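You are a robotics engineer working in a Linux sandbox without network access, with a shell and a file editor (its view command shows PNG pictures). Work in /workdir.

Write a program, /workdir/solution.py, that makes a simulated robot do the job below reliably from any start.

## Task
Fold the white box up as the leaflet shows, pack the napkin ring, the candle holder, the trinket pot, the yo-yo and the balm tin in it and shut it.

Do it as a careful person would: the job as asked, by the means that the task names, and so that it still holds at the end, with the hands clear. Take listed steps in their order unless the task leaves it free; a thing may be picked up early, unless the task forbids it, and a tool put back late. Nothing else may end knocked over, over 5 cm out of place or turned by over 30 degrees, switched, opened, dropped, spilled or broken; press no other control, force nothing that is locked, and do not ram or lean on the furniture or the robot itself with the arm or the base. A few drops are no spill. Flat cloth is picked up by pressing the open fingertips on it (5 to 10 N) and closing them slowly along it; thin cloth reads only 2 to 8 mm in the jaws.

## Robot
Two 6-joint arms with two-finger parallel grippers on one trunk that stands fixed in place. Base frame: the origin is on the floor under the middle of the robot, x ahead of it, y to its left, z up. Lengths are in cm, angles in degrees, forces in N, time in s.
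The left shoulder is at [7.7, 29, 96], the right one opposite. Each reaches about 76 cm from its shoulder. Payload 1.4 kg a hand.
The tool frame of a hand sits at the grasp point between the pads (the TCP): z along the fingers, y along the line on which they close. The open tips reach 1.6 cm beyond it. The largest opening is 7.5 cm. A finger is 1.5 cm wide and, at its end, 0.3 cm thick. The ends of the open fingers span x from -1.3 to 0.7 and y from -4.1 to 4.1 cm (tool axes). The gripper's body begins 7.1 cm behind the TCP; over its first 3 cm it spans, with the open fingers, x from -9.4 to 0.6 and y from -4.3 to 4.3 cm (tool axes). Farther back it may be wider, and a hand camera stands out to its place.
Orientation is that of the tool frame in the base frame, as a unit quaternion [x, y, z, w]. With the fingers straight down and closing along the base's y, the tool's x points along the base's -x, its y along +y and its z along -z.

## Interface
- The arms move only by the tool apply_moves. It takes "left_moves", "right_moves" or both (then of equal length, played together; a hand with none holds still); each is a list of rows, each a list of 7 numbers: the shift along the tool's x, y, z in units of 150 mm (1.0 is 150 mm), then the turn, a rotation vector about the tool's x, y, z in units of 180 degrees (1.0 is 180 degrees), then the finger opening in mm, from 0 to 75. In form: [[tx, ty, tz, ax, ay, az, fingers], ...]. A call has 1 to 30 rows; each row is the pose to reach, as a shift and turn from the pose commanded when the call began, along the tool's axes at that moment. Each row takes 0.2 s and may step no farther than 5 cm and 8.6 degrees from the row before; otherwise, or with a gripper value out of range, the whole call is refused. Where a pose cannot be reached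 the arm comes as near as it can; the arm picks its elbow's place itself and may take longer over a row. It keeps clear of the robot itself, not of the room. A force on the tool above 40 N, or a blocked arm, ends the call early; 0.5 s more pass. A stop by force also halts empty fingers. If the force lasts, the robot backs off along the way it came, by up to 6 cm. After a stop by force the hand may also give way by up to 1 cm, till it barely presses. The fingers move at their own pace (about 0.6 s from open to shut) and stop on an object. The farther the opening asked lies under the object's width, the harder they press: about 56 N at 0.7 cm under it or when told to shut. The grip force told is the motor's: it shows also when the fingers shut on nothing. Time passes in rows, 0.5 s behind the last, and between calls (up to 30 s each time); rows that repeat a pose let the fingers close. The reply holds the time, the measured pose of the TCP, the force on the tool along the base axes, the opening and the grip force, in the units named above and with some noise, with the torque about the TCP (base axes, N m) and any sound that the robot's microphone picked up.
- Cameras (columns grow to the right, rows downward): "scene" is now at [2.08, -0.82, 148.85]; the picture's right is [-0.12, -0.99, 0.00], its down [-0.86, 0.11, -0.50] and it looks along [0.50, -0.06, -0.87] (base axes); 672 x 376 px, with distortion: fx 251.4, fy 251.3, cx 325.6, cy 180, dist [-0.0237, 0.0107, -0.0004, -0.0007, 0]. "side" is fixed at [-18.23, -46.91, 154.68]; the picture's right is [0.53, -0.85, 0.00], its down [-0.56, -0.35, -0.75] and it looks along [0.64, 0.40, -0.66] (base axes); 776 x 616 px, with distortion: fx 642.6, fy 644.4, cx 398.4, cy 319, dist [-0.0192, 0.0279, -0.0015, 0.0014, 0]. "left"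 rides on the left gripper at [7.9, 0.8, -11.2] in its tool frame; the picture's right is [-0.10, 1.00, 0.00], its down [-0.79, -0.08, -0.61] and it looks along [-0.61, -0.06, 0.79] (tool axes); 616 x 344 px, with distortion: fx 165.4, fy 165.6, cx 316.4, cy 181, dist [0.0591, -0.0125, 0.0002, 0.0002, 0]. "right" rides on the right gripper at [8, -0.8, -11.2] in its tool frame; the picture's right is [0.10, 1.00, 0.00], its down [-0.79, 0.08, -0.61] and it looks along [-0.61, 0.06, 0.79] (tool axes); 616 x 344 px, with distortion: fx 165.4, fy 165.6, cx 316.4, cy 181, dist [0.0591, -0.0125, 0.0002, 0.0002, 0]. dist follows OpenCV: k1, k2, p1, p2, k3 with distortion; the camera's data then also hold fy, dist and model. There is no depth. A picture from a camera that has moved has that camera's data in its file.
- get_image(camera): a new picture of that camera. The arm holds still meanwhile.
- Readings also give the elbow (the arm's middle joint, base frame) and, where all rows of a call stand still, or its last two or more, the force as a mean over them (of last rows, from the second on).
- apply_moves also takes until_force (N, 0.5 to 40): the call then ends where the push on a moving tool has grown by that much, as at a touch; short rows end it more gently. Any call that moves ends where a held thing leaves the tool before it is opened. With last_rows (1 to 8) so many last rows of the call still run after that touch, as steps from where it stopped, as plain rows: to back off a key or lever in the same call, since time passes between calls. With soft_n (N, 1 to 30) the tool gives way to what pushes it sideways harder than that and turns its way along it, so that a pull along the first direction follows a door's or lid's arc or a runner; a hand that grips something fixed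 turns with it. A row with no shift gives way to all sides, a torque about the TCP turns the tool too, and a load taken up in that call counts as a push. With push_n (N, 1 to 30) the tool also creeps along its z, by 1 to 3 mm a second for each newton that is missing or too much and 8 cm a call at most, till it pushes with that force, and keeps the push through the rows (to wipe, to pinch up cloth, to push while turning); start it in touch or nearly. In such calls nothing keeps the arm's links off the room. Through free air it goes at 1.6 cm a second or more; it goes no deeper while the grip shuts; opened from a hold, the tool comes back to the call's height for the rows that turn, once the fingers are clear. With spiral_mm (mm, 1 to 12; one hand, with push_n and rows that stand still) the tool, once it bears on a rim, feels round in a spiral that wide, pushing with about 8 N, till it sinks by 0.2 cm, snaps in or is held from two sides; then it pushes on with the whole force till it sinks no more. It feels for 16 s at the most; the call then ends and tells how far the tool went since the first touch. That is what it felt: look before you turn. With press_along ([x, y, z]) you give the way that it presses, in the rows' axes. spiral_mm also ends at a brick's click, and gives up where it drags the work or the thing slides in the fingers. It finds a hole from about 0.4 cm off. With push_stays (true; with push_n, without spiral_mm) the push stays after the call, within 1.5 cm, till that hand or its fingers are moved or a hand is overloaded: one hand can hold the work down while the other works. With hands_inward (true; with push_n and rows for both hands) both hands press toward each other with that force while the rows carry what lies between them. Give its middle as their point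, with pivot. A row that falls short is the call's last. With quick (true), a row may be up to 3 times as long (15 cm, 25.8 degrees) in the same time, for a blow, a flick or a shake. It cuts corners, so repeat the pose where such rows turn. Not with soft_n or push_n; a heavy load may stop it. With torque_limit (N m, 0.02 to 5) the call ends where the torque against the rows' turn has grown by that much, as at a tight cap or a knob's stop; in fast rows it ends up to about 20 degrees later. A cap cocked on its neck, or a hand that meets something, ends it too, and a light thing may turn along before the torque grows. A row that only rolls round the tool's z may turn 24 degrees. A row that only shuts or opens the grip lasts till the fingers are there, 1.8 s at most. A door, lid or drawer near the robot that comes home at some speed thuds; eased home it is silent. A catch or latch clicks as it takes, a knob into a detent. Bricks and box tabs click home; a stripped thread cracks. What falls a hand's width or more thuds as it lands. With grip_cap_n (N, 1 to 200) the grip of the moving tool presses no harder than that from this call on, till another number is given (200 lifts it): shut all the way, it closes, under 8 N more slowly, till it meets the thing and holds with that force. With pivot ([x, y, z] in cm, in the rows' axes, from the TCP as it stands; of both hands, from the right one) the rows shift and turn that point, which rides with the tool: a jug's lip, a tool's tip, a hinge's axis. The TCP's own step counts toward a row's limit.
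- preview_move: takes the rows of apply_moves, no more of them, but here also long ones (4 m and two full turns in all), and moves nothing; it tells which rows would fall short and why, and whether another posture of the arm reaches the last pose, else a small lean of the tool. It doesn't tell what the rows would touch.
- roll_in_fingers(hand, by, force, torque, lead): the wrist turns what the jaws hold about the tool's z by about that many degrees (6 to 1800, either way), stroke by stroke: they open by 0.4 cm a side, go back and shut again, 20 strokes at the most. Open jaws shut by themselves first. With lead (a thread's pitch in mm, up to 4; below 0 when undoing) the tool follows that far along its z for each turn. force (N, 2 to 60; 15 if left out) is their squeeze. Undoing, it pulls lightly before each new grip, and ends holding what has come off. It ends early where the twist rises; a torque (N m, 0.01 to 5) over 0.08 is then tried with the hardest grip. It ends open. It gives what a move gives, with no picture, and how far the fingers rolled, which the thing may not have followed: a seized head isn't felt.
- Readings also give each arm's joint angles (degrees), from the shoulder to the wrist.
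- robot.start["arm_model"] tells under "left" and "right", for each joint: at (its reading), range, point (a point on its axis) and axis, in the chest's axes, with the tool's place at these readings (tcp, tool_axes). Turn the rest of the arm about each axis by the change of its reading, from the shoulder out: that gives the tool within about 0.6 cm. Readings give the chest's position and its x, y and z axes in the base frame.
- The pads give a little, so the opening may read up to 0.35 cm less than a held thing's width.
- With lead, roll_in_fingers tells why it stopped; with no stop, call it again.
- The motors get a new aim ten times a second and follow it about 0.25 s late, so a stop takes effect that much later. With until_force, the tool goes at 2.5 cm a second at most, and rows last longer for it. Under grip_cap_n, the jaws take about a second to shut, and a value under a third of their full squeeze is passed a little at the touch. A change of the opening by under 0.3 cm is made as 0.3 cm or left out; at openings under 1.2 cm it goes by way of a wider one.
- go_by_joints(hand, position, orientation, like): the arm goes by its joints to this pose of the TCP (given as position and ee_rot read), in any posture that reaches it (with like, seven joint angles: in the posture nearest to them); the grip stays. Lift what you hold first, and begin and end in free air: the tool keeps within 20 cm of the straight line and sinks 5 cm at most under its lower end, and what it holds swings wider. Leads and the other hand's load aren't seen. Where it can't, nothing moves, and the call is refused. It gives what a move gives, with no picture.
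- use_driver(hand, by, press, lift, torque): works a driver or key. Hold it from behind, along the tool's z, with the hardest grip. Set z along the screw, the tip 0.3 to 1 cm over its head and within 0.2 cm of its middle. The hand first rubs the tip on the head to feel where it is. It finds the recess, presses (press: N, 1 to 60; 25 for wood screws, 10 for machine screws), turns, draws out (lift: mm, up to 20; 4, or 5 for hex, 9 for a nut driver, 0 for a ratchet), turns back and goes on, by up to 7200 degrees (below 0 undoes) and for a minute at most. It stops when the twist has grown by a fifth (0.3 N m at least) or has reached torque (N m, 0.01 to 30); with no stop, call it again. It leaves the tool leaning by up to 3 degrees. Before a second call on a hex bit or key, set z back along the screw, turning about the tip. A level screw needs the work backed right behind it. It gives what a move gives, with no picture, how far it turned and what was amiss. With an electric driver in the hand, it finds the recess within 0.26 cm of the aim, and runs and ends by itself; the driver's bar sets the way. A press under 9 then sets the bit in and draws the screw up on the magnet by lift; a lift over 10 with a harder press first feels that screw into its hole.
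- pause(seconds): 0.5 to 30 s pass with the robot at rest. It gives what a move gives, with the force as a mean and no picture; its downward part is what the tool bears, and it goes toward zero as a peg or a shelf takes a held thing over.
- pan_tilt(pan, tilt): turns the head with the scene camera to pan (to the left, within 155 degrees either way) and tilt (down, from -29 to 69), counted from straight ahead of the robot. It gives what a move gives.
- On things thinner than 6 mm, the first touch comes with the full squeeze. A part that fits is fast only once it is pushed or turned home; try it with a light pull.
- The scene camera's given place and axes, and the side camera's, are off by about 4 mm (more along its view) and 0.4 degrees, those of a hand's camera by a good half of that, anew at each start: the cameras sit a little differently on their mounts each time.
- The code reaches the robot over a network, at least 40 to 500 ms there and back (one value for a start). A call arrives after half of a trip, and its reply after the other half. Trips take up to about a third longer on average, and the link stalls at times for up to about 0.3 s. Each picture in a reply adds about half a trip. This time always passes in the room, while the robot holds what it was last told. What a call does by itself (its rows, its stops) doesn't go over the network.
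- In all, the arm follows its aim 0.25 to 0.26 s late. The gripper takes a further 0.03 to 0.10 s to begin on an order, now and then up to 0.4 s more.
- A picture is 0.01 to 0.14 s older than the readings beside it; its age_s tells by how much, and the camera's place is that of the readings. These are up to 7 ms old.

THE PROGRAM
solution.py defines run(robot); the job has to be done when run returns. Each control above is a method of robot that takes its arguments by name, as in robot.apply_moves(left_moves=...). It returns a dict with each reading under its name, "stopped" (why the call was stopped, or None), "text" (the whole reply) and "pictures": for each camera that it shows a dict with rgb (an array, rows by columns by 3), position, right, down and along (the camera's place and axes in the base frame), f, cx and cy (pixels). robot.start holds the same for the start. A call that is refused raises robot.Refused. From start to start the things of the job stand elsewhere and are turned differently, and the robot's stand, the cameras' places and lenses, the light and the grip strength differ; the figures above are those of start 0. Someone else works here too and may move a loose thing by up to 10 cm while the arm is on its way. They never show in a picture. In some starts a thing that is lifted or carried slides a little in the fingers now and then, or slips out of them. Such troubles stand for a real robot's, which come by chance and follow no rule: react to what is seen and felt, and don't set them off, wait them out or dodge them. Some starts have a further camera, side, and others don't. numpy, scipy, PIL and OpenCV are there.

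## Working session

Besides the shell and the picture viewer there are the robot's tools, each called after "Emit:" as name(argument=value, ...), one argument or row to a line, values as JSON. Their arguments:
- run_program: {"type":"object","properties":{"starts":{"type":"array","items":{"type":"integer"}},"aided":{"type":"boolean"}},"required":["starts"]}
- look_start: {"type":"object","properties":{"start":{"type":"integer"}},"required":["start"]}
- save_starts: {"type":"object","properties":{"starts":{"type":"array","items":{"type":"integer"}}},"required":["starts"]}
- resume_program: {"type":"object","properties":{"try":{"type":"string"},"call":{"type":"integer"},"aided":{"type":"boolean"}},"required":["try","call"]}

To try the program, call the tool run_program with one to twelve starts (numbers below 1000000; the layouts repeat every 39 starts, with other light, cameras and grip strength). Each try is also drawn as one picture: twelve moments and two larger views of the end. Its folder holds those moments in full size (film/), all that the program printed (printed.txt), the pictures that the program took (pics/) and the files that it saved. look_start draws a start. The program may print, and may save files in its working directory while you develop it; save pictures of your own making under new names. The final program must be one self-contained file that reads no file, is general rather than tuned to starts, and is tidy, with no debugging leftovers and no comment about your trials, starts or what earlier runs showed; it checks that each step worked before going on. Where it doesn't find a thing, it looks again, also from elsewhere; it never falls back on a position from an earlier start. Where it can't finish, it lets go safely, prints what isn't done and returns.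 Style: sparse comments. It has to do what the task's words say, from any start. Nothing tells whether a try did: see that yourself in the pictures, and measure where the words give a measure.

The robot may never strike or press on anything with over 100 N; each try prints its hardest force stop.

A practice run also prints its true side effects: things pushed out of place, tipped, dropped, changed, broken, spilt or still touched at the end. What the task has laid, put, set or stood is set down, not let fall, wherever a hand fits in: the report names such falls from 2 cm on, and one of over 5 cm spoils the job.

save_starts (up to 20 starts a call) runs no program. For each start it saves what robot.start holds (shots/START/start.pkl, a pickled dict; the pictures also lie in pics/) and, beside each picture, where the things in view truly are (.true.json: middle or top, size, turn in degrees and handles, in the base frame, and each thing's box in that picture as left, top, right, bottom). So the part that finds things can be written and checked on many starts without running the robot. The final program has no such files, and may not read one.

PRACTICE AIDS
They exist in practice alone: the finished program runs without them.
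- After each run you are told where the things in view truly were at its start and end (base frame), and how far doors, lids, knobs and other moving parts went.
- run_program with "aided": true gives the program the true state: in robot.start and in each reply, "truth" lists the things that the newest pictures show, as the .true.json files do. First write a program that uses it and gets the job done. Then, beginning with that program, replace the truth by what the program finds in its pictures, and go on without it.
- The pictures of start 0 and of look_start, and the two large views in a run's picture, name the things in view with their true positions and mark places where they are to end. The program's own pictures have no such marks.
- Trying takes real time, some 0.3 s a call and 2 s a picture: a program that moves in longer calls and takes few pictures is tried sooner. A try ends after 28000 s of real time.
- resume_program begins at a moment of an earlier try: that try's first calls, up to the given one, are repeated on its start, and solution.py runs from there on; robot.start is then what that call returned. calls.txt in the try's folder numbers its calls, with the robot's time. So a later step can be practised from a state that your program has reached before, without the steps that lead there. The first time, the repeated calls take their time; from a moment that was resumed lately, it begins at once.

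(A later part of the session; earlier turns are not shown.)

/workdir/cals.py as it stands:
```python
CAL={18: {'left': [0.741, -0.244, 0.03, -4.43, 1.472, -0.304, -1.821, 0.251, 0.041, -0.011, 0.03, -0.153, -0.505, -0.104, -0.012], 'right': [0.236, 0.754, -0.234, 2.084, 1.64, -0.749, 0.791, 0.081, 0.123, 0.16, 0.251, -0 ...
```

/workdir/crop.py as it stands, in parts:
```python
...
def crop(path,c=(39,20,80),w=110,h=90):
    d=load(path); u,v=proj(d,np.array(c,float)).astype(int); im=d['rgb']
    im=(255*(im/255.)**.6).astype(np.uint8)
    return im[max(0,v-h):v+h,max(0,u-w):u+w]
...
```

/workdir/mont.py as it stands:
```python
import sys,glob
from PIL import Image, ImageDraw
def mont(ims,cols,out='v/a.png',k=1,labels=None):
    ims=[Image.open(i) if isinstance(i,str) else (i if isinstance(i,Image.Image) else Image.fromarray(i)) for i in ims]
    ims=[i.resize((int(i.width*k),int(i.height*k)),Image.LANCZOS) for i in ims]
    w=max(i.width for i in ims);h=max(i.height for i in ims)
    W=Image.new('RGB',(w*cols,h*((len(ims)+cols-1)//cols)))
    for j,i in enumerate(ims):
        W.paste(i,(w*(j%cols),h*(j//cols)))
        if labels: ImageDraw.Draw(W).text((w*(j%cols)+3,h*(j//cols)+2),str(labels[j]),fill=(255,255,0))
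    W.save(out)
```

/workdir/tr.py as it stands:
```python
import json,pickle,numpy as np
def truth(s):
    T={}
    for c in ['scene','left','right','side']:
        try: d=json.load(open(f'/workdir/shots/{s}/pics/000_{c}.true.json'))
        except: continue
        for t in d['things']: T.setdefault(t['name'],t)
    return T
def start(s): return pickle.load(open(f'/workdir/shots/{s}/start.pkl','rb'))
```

```bash
cd /workdir && ls shots | wc -l && python3 - <<'E'
import tr,numpy as np
from mont import *
ims=[tr.start(s)['pictures']['scene']['rgb'] for s in range(39)]
mont(ims[:20],4,'v/a.png',k=.7,labels=range(20)); mont(ims[20:],4,'v/b.png',k=.7,labels=range(20,39))
names=set()
for s in range(39): names|=set(tr.truth(s))
print(names)
for s in range(0,39,3):
    S=tr.start(s); c=S['pictures']['scene']; print(s,np.round(c['position'],1),S['head pan, tilt'],round(c['f']),np.round(S['left_position']),np.round(S['right_position']),list(S['pictures']))
print([k for k in S]); print([k for k in c])
E
grep -l "cal.pkl\|CAL=" an*.py; cat an10.py | head -60
```

```text
39
{'white box', 'trinket pot', 'white box front wall', 'white box inner wall', 'white box right back ear', 'white box left back ear', 'white box left side', 'candle holder', 'white box right side', 'white box right front ear', 'napkin ring', 'yo-yo', 'white box back wall', 'balm tin', 'white box lid', 'white box left lid wing', 'white box wall top', 'white box inside', 'white box left front ear'}
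0 [  2.1  -0.8 148.8] [-7.0, 59.9] 251 [31. 12. 99.] [ 32. -53.  95.] ['scene', 'right', 'left', 'side']
3 [  2.1   0.  148.8] [0.3, 60.3] 270 [32. 11. 98.] [ 23. -49.  97.] ['scene', 'right', 'left', 'side']
6 [  2.5  -1.3 149.3] [-10.2, 56.1] 331 [ 27.   5. 100.] [ 37. -27.  95.] ['scene', 'right', 'left', 'side']
9 [  0.9   2.2 148.1] [21.3, 66.7] 280 [33. 22. 98.] [33. -8. 95.] ['scene', 'right', 'left', 'side']
12 [  1.6   1.6 148.5] [14.4, 63.0] 310 [34. 19. 95.] [ 37. -47.  95.] ['scene', 'right', 'left', 'side']
15 [  0.9   1.  147.9] [10.8, 69.1] 258 [32. 11. 95.] [ 29. -17. 101.] ['scene', 'right', 'left', 'side']
18 [  2.   -0.  148.7] [-0.1, 61.4] 255 [32.  8. 95.] [ 23. -49. 101.] ['scene', 'right', 'left', 'side']
21 [ 1.000e+00 -1.000e-01  1.479e+02] [-1.4, 68.8] 249 [32. 10. 95.] [ 35. -18.  95.] ['scene', 'right', 'left', 'side']
24 [  2.3  -0.8 149.1] [-6.9, 58.2] 281 [36. 17. 95.] [ 31. -12.  95.] ['scene', 'right', 'left', 'side']
27 [  1.6   1.7 148.6] [15.2, 62.4] 307 [26.  9. 99.] [ 36. -16.  95.] ['scene', 'right', 'left', 'side']
30 [  1.3   2.6 148.6] [24.2, 62.3] 279 [ 30.  26. 102.] [ 29. -41. 100.] ['scene', 'right', 'left', 'side']
33 [  1.9   0.2 148.6] [1.8, 61.8] 316 [30. 14. 99.] [ 28. -44.  95.] ['scene', 'right', 'left', 'side']
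36 [  1.5   0.8 148.4] [7.3, 64.5] 298 [ 26.   9. 101.] [ 31. -14. 100.] ['scene', 'right', 'left', 'side']
['stopped', 'text', 'time_s', 'left_position', 'left_ee_rot', 'left_wrist_force', 'left_torque', 'left_width', 'left_finger_force', 'left_joint angles', 'left_elbow', 'right_position', 'right_ee_rot', 'right_wrist_force', 'right_torque', 'right_width', 'right_finger_force', 'right_joint angles', 'right_elbow', 'chest position', 'chest axes', 'head pan, tilt', 'pictures', 'arm_model']
['position', 'right', 'down', 'along', 'f', 'cx', 'cy', 'fy', 'dist', 'model', 'age_s', 'rgb']
an2.py
an3.py
an5.py
exec(open('an9.py').read().split('def spheres')[0])
def links(h,p,R):
    q=ik(h,p,R); s=SIDE[h]; P=fk(h,q,True)[2]; A=rot(Z,-s*q[0])@rot(Y,q[1]+q[2]-90); W=A@rot(Y,q[3]); V=W@rot(Z,s*(q[4]-90))
    return [np.c_[A,P[2]],np.c_[W,P[2]],np.c_[V,P[3]],np.c_[R,p]]
FL=np.array([links('left',a,b) for a,b in zip(pl,RL)]); FR=np.array([links('right',a,b) for a,b in zip(pr,RR)])
def gaps(x,K):
    x=x.reshape(-1,4); H=np.c_[x[:,0],0*x[:,0],x[:,1],np.ones(len(x))]
    A,B=[np.einsum('nkij,kj->nki',F[:,K],H) for F in(FL,FR)]; K=np.array(K)
    return np.linalg.norm(A[:,:,None]-B[:,None],axis=3)-x[:,2][:,None]-x[:,2][None]+50*((K[:,None]==3)&(K[None]==3))
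rng=np.random.default_rng(0)
for K in ([1,1,3],[0,1,1,3,3],[0,1,1,2,3,3,3]):
    res=[]
    for k in range(25):
        x=np.array([[rng.uniform(-5,8),rng.uniform(-12,2) if j==3 else rng.uniform(-4,8),rng.uniform(3,6),0] for j in K]).ravel()
        res.append(least_squares(lambda x:gaps(x,K).min((1,2)),x,loss='soft_l1',f_scale=.4,max_nfev=50))
    r=min(res,key=lambda r:r.cost); print(K,round(r.cost),r.x.reshape(-1,4)[:,:3].round(1).tolist(),np.percentile(r.fun,[0,5,25,50,75,95,100]))
```

View /workdir/v/a.png

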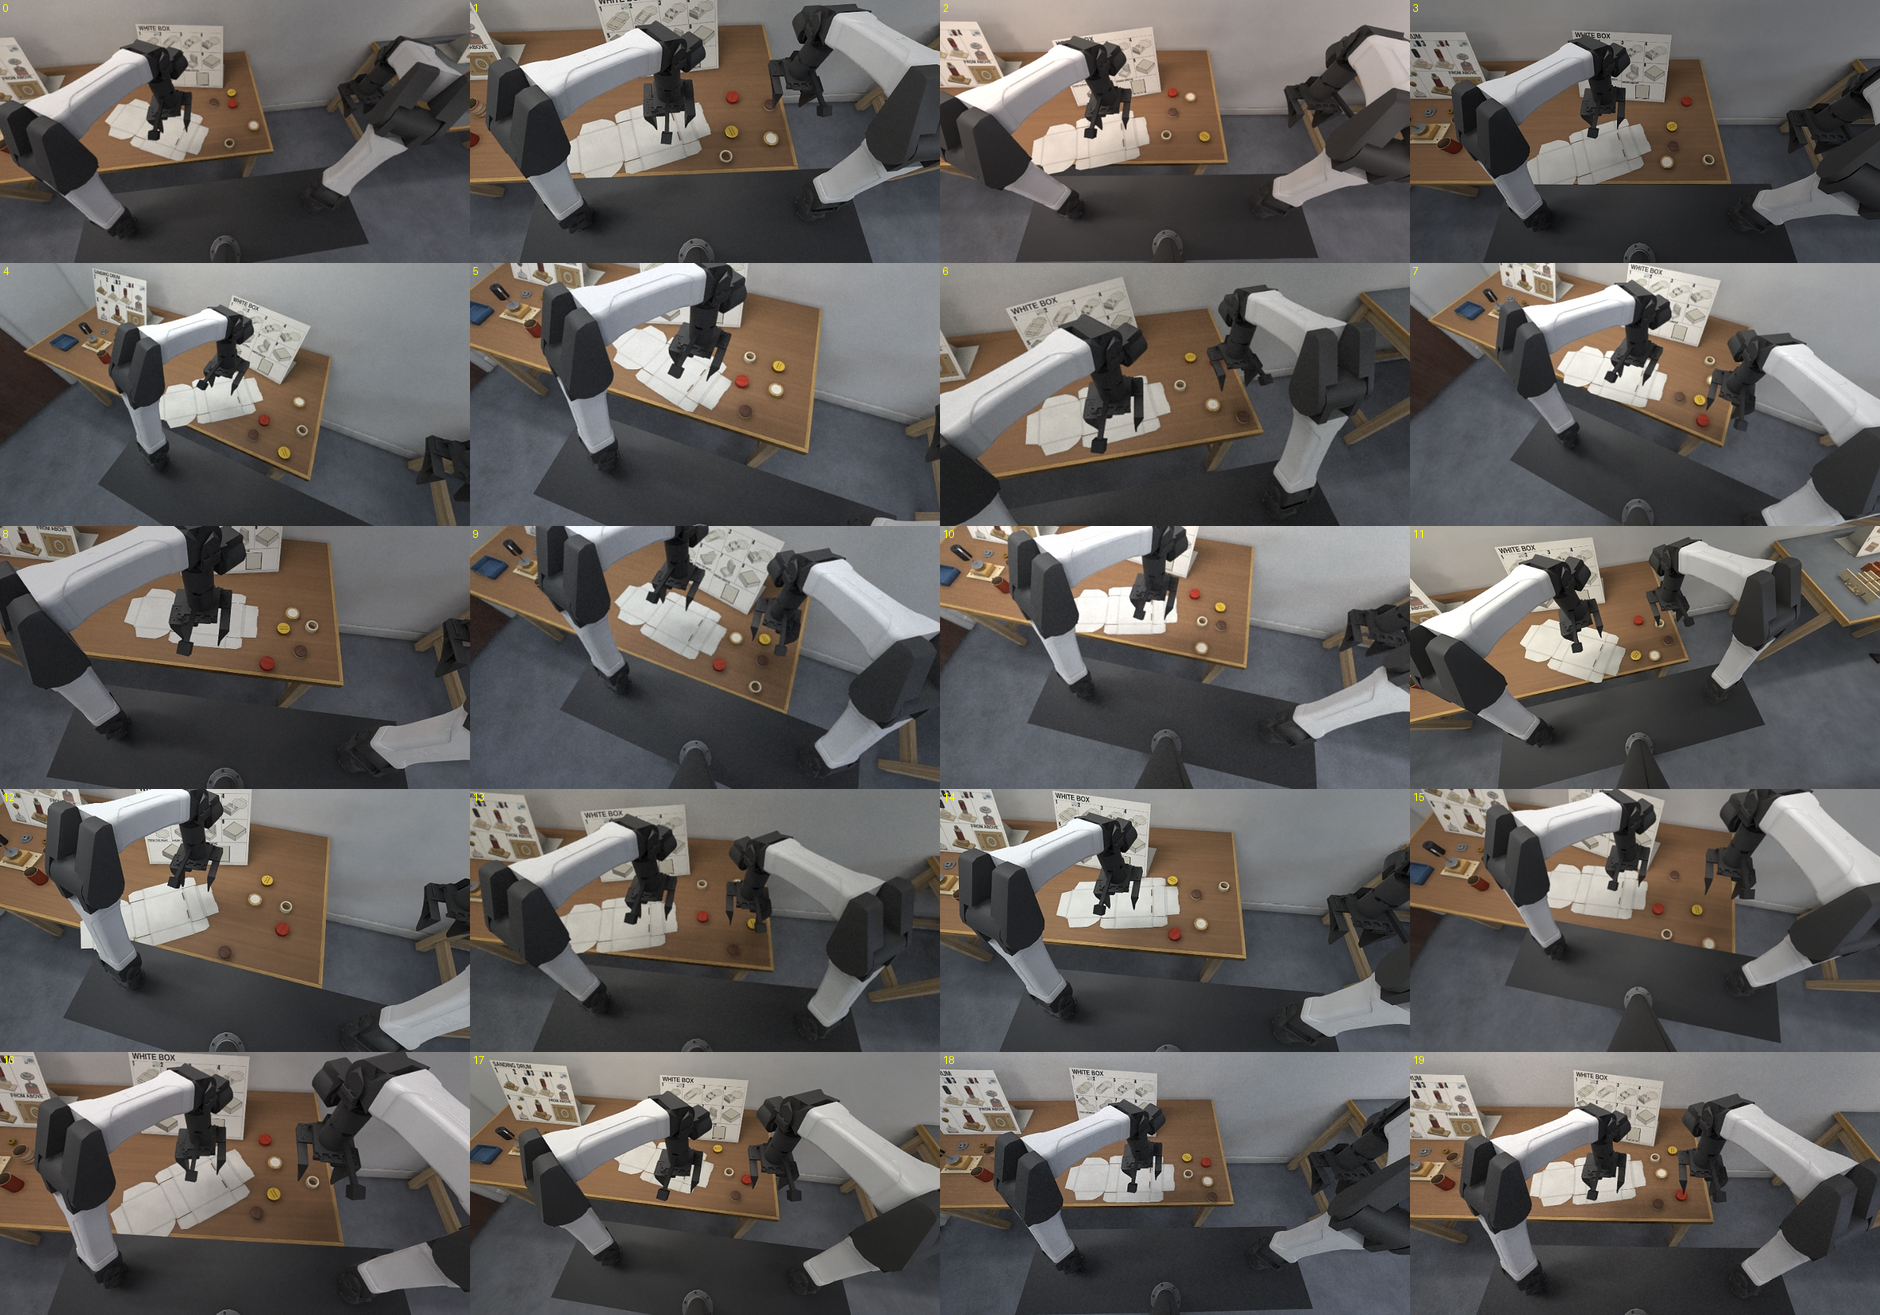

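```bash
cd /workdir && cat an5.py; echo ------; cat an3.py | head -40; echo -----; for f in e4.py e5.py e6.py; do echo "## $f"; head -25 $f; done; ls runs
```

```text
exec(open('an3.py').read().split('for (s,h)')[0])
out={}
for (s,h),rows in D.items():
    P=[(np.array(r['read'][h+'_position']),Rot.from_quat(r['read'][h+'_ee_rot']).as_matrix()) for r in rows]
    cp=np.mean([R.T@(r['c']['position']-p) for r,(p,R) in zip(rows,P)],0); cR=orth(np.mean([R.T@axes(r['c']) for r,(p,R) in zip(rows,P)],0))
    Q=[ik(h,r['c']['position']-orth(axes(r['c']))@cR.T@cp,orth(axes(r['c']))@cR.T) for r in rows]
    def res(x):
        o=[]
        for r,q in zip(rows,Q):
            p,R=fk(h,q+x[:6]); p=p+x[6:9]; m=cp+x[9:12]; M=Rot.from_rotvec(np.radians(x[12:15])).as_matrix()@cR
            Rt=orth(axes(r['true']))@M.T; tip=r['true']['position']+Rt@([0,0,1.6]-m)
            o.append(np.r_[tip-p-R@[0,0,1.6],np.degrees(Rot.from_matrix(Rt@R.T).as_rotvec())*.3])
        return np.array(o)
    x=least_squares(lambda x:np.r_[res(x).ravel(),x[9:12]*.4,x[12:]*.3],np.zeros(15),loss='soft_l1',f_scale=.1).x
    x=least_squares(lambda x:np.r_[res(x).ravel(),x[9:12]*.4,x[12:]*.3],x,loss='cauchy',f_scale=.1).x
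    print(s,h,np.median(abs(res(x)),0)*1.5,x); out.setdefault(s,{})[h]=x.round(3).tolist()
print(cp,cR)
open('cals.py','w').write('CAL='+repr(out)+'\n')
------
exec(open('kin.py').read())
import pickle
from scipy.optimize import least_squares
np.set_printoptions(precision=2,suppress=True,linewidth=170)
D=pickle.load(open('cal.pkl','rb'))
axes=lambda c:np.array([c['right'],c['down'],c['along']]).T
def orth(M): u,_,v=np.linalg.svd(M); return u@v
for (s,h),rows in D.items():
    if len(rows)<8: continue
    P=[(np.array(r['read'][h+'_position']),Rot.from_quat(r['read'][h+'_ee_rot']).as_matrix()) for r in rows]
    cp=np.mean([R.T@(r['c']['position']-p) for r,(p,R) in zip(rows,P)],0); cR=orth(np.mean([R.T@axes(r['c']) for r,(p,R) in zip(rows,P)],0))
    Q=[ik(h,r['c']['position']-orth(axes(r['c']))@cR.T@cp,orth(axes(r['c']))@cR.T) for r in rows]
    def res(x,mode):
        out=[]
        for r,q in zip(rows,Q):
            dq=x[:6].copy()
            _,_,J=fk(h,q,True); rr=[np.hypot(j[0]-6,j[1]-30*SIDE[h]) for j in J]
            if mode>=1: dq[1]+=x[12]*(rr[3]-rr[0]-30)/30; dq[2]+=x[13]*(rr[3]-rr[1]-22)/30; dq[3]+=x[14]*(rr[3]-rr[2])/7
            if mode>=2: dq+=x[15:21]*np.sign(r['dq'])
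            p,R=fk(h,q+dq)
            if mode>=3: p=p+x[21:24]
            m=cp+x[6:9]; M=Rot.from_rotvec(np.radians(x[9:12])).as_matrix()@cR
            Rt=orth(axes(r['true']))@M.T; tip=r['true']['position']+Rt@([0,0,1.6]-m)
            out.append(np.r_[tip-p-R@[0,0,1.6],np.degrees(Rot.from_matrix(Rt@R.T).as_rotvec())*.3])
        return np.array(out)
    for mode in range(4):
        x=least_squares(lambda x:np.r_[res(x,mode).ravel(),x[6:9]*.4,x[9:12]*.3,x[12:]*.02],np.zeros(24),loss='soft_l1',f_scale=.1).x
        r=res(x,mode); print(s,h,mode,'rms',np.sqrt((r**2).mean(0))/[1,1,1,.3,.3,.3],'q',x[:6],'cam',x[6:12],x[12:[12,15,21,24][mode]][-[0,3,6,3][mode]:])
print(cp,cR)
-----
## e4.py
def run(robot):
    b=Bot(robot,CAL[18]); L,R=b.L,b.R; c=np.array([43.16,14.33,74.0]); V=np.array([0,0,1.])
    for p,M in [([50,-2,74],rot(Z,35)@rot(Y,-40)@down(0)),([33,-8,74],rot(Z,35)@rot(X,30)@rot(Y,-15)@down(0))]:
        p=np.array(p,float); p[1]-=3
        R.path([(p+V*9,M),(p+V*1.5,M)],g=0,hold=1); R.show()
        R.go(p+V*.2,step=.4); R.show()
        for f in (4,8,12,16,20,10,0):
            R.go(p,F=[0,0,-f],hold=3); R.show(f); log('      tau',jacobian('right',R.read()).T@np.r_[b.last['right_wrist_force'],b.last['right_torque']],'e',R.read()-R.cmd)
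        R.go(p+V*9)
    RL=rot(Y,-20)@down(0)
    L.go(c+[14,3,12],RL,g=0)
    RR=rot(Z,60)@rot(Y,-40)@down(0)
    R.path([(c+[-4,-20,14],RR),(c+[-3,-4,4],RR),(c+[-3,-4,1.5],RR)],hold=1); R.show('',c)
    R.go(c+[-3,-4,.5],step=.4); R.go(F=[0,0,-14],hold=4); R.show('',c); b.pic('side'); b.angles()
    c,_=b.box()
    L.go(c+[14.5,3,1.5],hold=1); L.show('',c)
    L.go(c+[14.5,3,0],step=.4,F=[0,0,-2]); L.show('',c); b.pic('left')
    L.go(c+[12.9,3,0],step=.4); L.show('',c); b.pic('left'); b.angles()
    def arc(a,r): return c+[7.65+r*np.cos(np.radians(a))+.4,3,r*np.sin(np.radians(a))],RL
    for a in [10,20,30,45,60,75,90]:
        L.path([arc(a,4.6)],step=.3,F=[0,0,0]); L.show(a,c); b.angles()
        if a in(10,30,60): b.pic('left')
    for a in [90,110,130,150]:
        L.path([arc(x,3.8) for x in range(70,a+1,10)],step=.8); L.show(a,c); b.angles('in')
        L.path([arc(x,4.5) for x in range(a,30,-10)],step=.8); b.angles('out')
## e5.py
def run(robot):
    b=Bot(robot,CAL[18]); L,R=b.L,b.R; c=np.array([43.16,14.33,74.0])
    RL=rot(Y,-17)@down(0)
    L.go(c+[13,3,6],RL,g=0)
    RR=rot(Z,60)@rot(Y,-40)@down(0)
    R.path([(c+[-4,-20,14],RR),(c+[-3,-4,4],RR),(c+[-3,-4,1.5],RR)],hold=1,g=0)
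    R.go(c+[-3,-4,.6],step=.4); R.go(F=[0,0,-14],hold=4); R.show('',c); b.angles()
    c,_=b.box()
    L.go(c+[14.2,3,1.5],hold=1); L.show('',c)
    L.go(c+[14.2,3,0.1],step=.4,F=[0,0,-1]); L.show('',c)
    L.go(c+[13.5,3,0.1],step=.2,F=[-6,0,-1],hold=2); L.show('',c); b.pic('left'); b.angles()
    def arc(a,r): return c+[7.65+r*np.cos(np.radians(a))+.7,3,r*np.sin(np.radians(a))+.1],RL
    for a in [10,20,30,45,60,75]:
        L.path([arc(a,5.1)],step=.3,F=-6*(rot(Y,-a)@X)+rot(Y,-a)@Z*1); L.show(a,c); b.angles()
        if a in(10,30,60): b.pic('left')
    L.path([arc(70,7)],step=.5,F=[0,0,0]); b.angles('released'); b.wait(3); b.angles('later')
    L.path([arc(40,7),arc(10,7),arc(10,4)],step=1.); b.angles('under')
    for a in [60,90,110,130,150]:
        L.path([arc(x,3.8) for x in range(20,a+1,10)],step=.8); L.show(a,c); b.angles('in')
        L.path([arc(x,4) for x in range(a,10,-10)],step=.8); b.angles('out')
        b.wait(5); b.angles('later')
    b.pic('side')
    b.save()
## e6.py
def run(robot):
    b=Bot(robot,CAL[18]); L,R=b.L,b.R; c=np.array([43.16,14.33,74.0])
    R0=down(-90)
    def pose(th,w,dz=0):
        A=rot(Y,-th); return c+[7.15,6,.3+dz]+A@X*w/2,A@R0
    L.path([pose(10,6.1,8)],g=61,hold=1)
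    L.path([pose(-3.5,6.1,1)],hold=1); L.show('',c); b.pic('left')
    for top in (20,40,60):
        c,_=b.box()
        L.path([pose(-3.5,6.1,1)],g=61,hold=2,grip_cap_n=7)
        L.at=TIP
        L.path([pose(-3.5,6.1,0)],step=.4); L.go(F=[0,0,-12],hold=3); L.show('press',c); b.angles()
        L.path([pose(-3.5,5.7,0)],g=0,hold=8); L.show('shut',c); b.angles(); b.pic('left')
        w=b.last['left_width']; L.at=TIP-Y*w/2
        for th in (5,10,20,30,40,50,60):
            if th>top: break
            L.path([pose(th,w)],turn=2.5,hold=1); L.show(th,c); b.angles()
        b.pic('left'); b.pic('side')
        L.go(g=75,F=[0,0,0],hold=4); b.angles('open')
        L.path([pose(top,7.5,2)]); L.show('up',c); b.angles('up'); b.wait(5); b.angles('later')
        a=b.T['right side']['now']
        if a>8: break
        L.path([pose(0,6.1,3)])
    b.save()
003_start18
004_start18
005_start18
006_start1
006_start18
006_start22
006_start28
007_start18
008_start18
009_start18
010_start18
011_start18
012_start18
013_start18
014_start18
015_start18
016_start18
017_start28
018_start28
019_start28
020_start28
021_start28
022_start28
023_start28
024_start28
025_start28
026_start28
027_start28
028_start28
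029_start28
030_start28
031_start28
032_start28
033_start28
034_start28
035_start28
036_start28
037_start28
038_start28
039_start28
040_start28
041_start28
042_start28
043_start28
044_start28
045_start28
046_start28
047_start28
048_start28
049_start28
050_start28
051_start28
```

View /workdir/v/b.png

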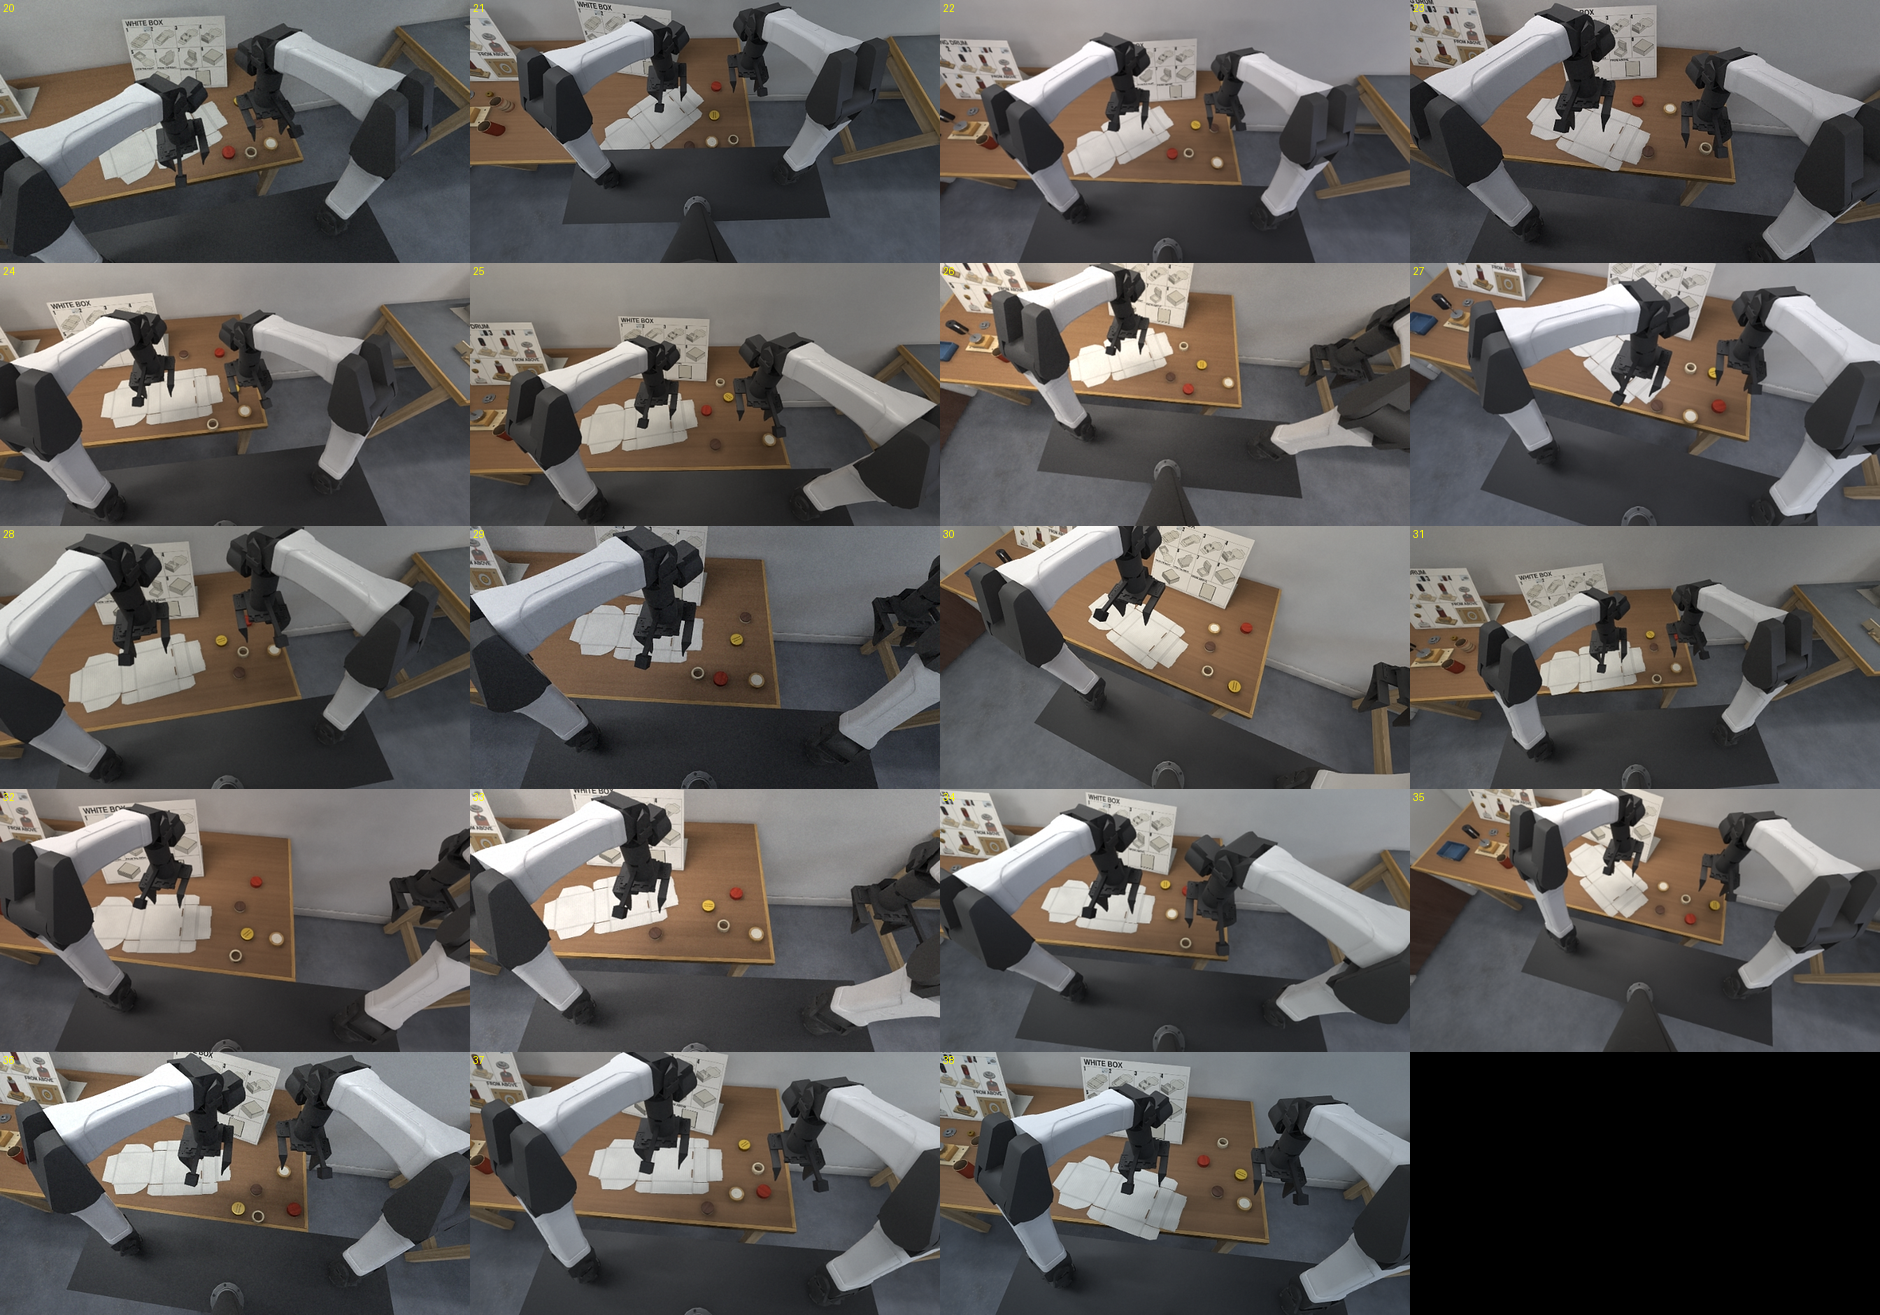

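```bash
cd /workdir && ls runs/041_start28/pics | grep png; ls runs/027_start28/pics | grep png;  ls runs/047_start28/pics | grep png; python3 - <<'E'
from mont import *
import glob
from PIL import Image
f=sorted(glob.glob('runs/041_start28/pics/*right.png')); g=sorted(glob.glob('runs/041_start28/pics/*scene.png')); l=sorted(glob.glob('runs/047_start28/pics/*left.png')); l2=sorted(glob.glob('runs/027_start28/pics/*left.png'))
sc=Image.open(g[-1]).crop((170,110,400,240)).resize((616,344),Image.LANCZOS)
mont([f[0],f[-1],sc,l[-1],l2[-1],l2[2]],2,k=1.5)
E
```

```text
199_scene.png
201_right.png
206_right.png
218_right.png
224_right.png
236_right.png
242_right.png
253_right.png
259_right.png
271_right.png
276_right.png
284_scene.png
285_side.png
000_left.png
000_right.png
000_scene.png
000_side.png
023_left.png
037_left.png
050_left.png
064_left.png
150_side.png
152_side.png
154_side.png
157_side.png
159_side.png
160_side.png
307_left.png
319_left.png
330_left.png
340_left.png
412_side.png
415_side.png
```

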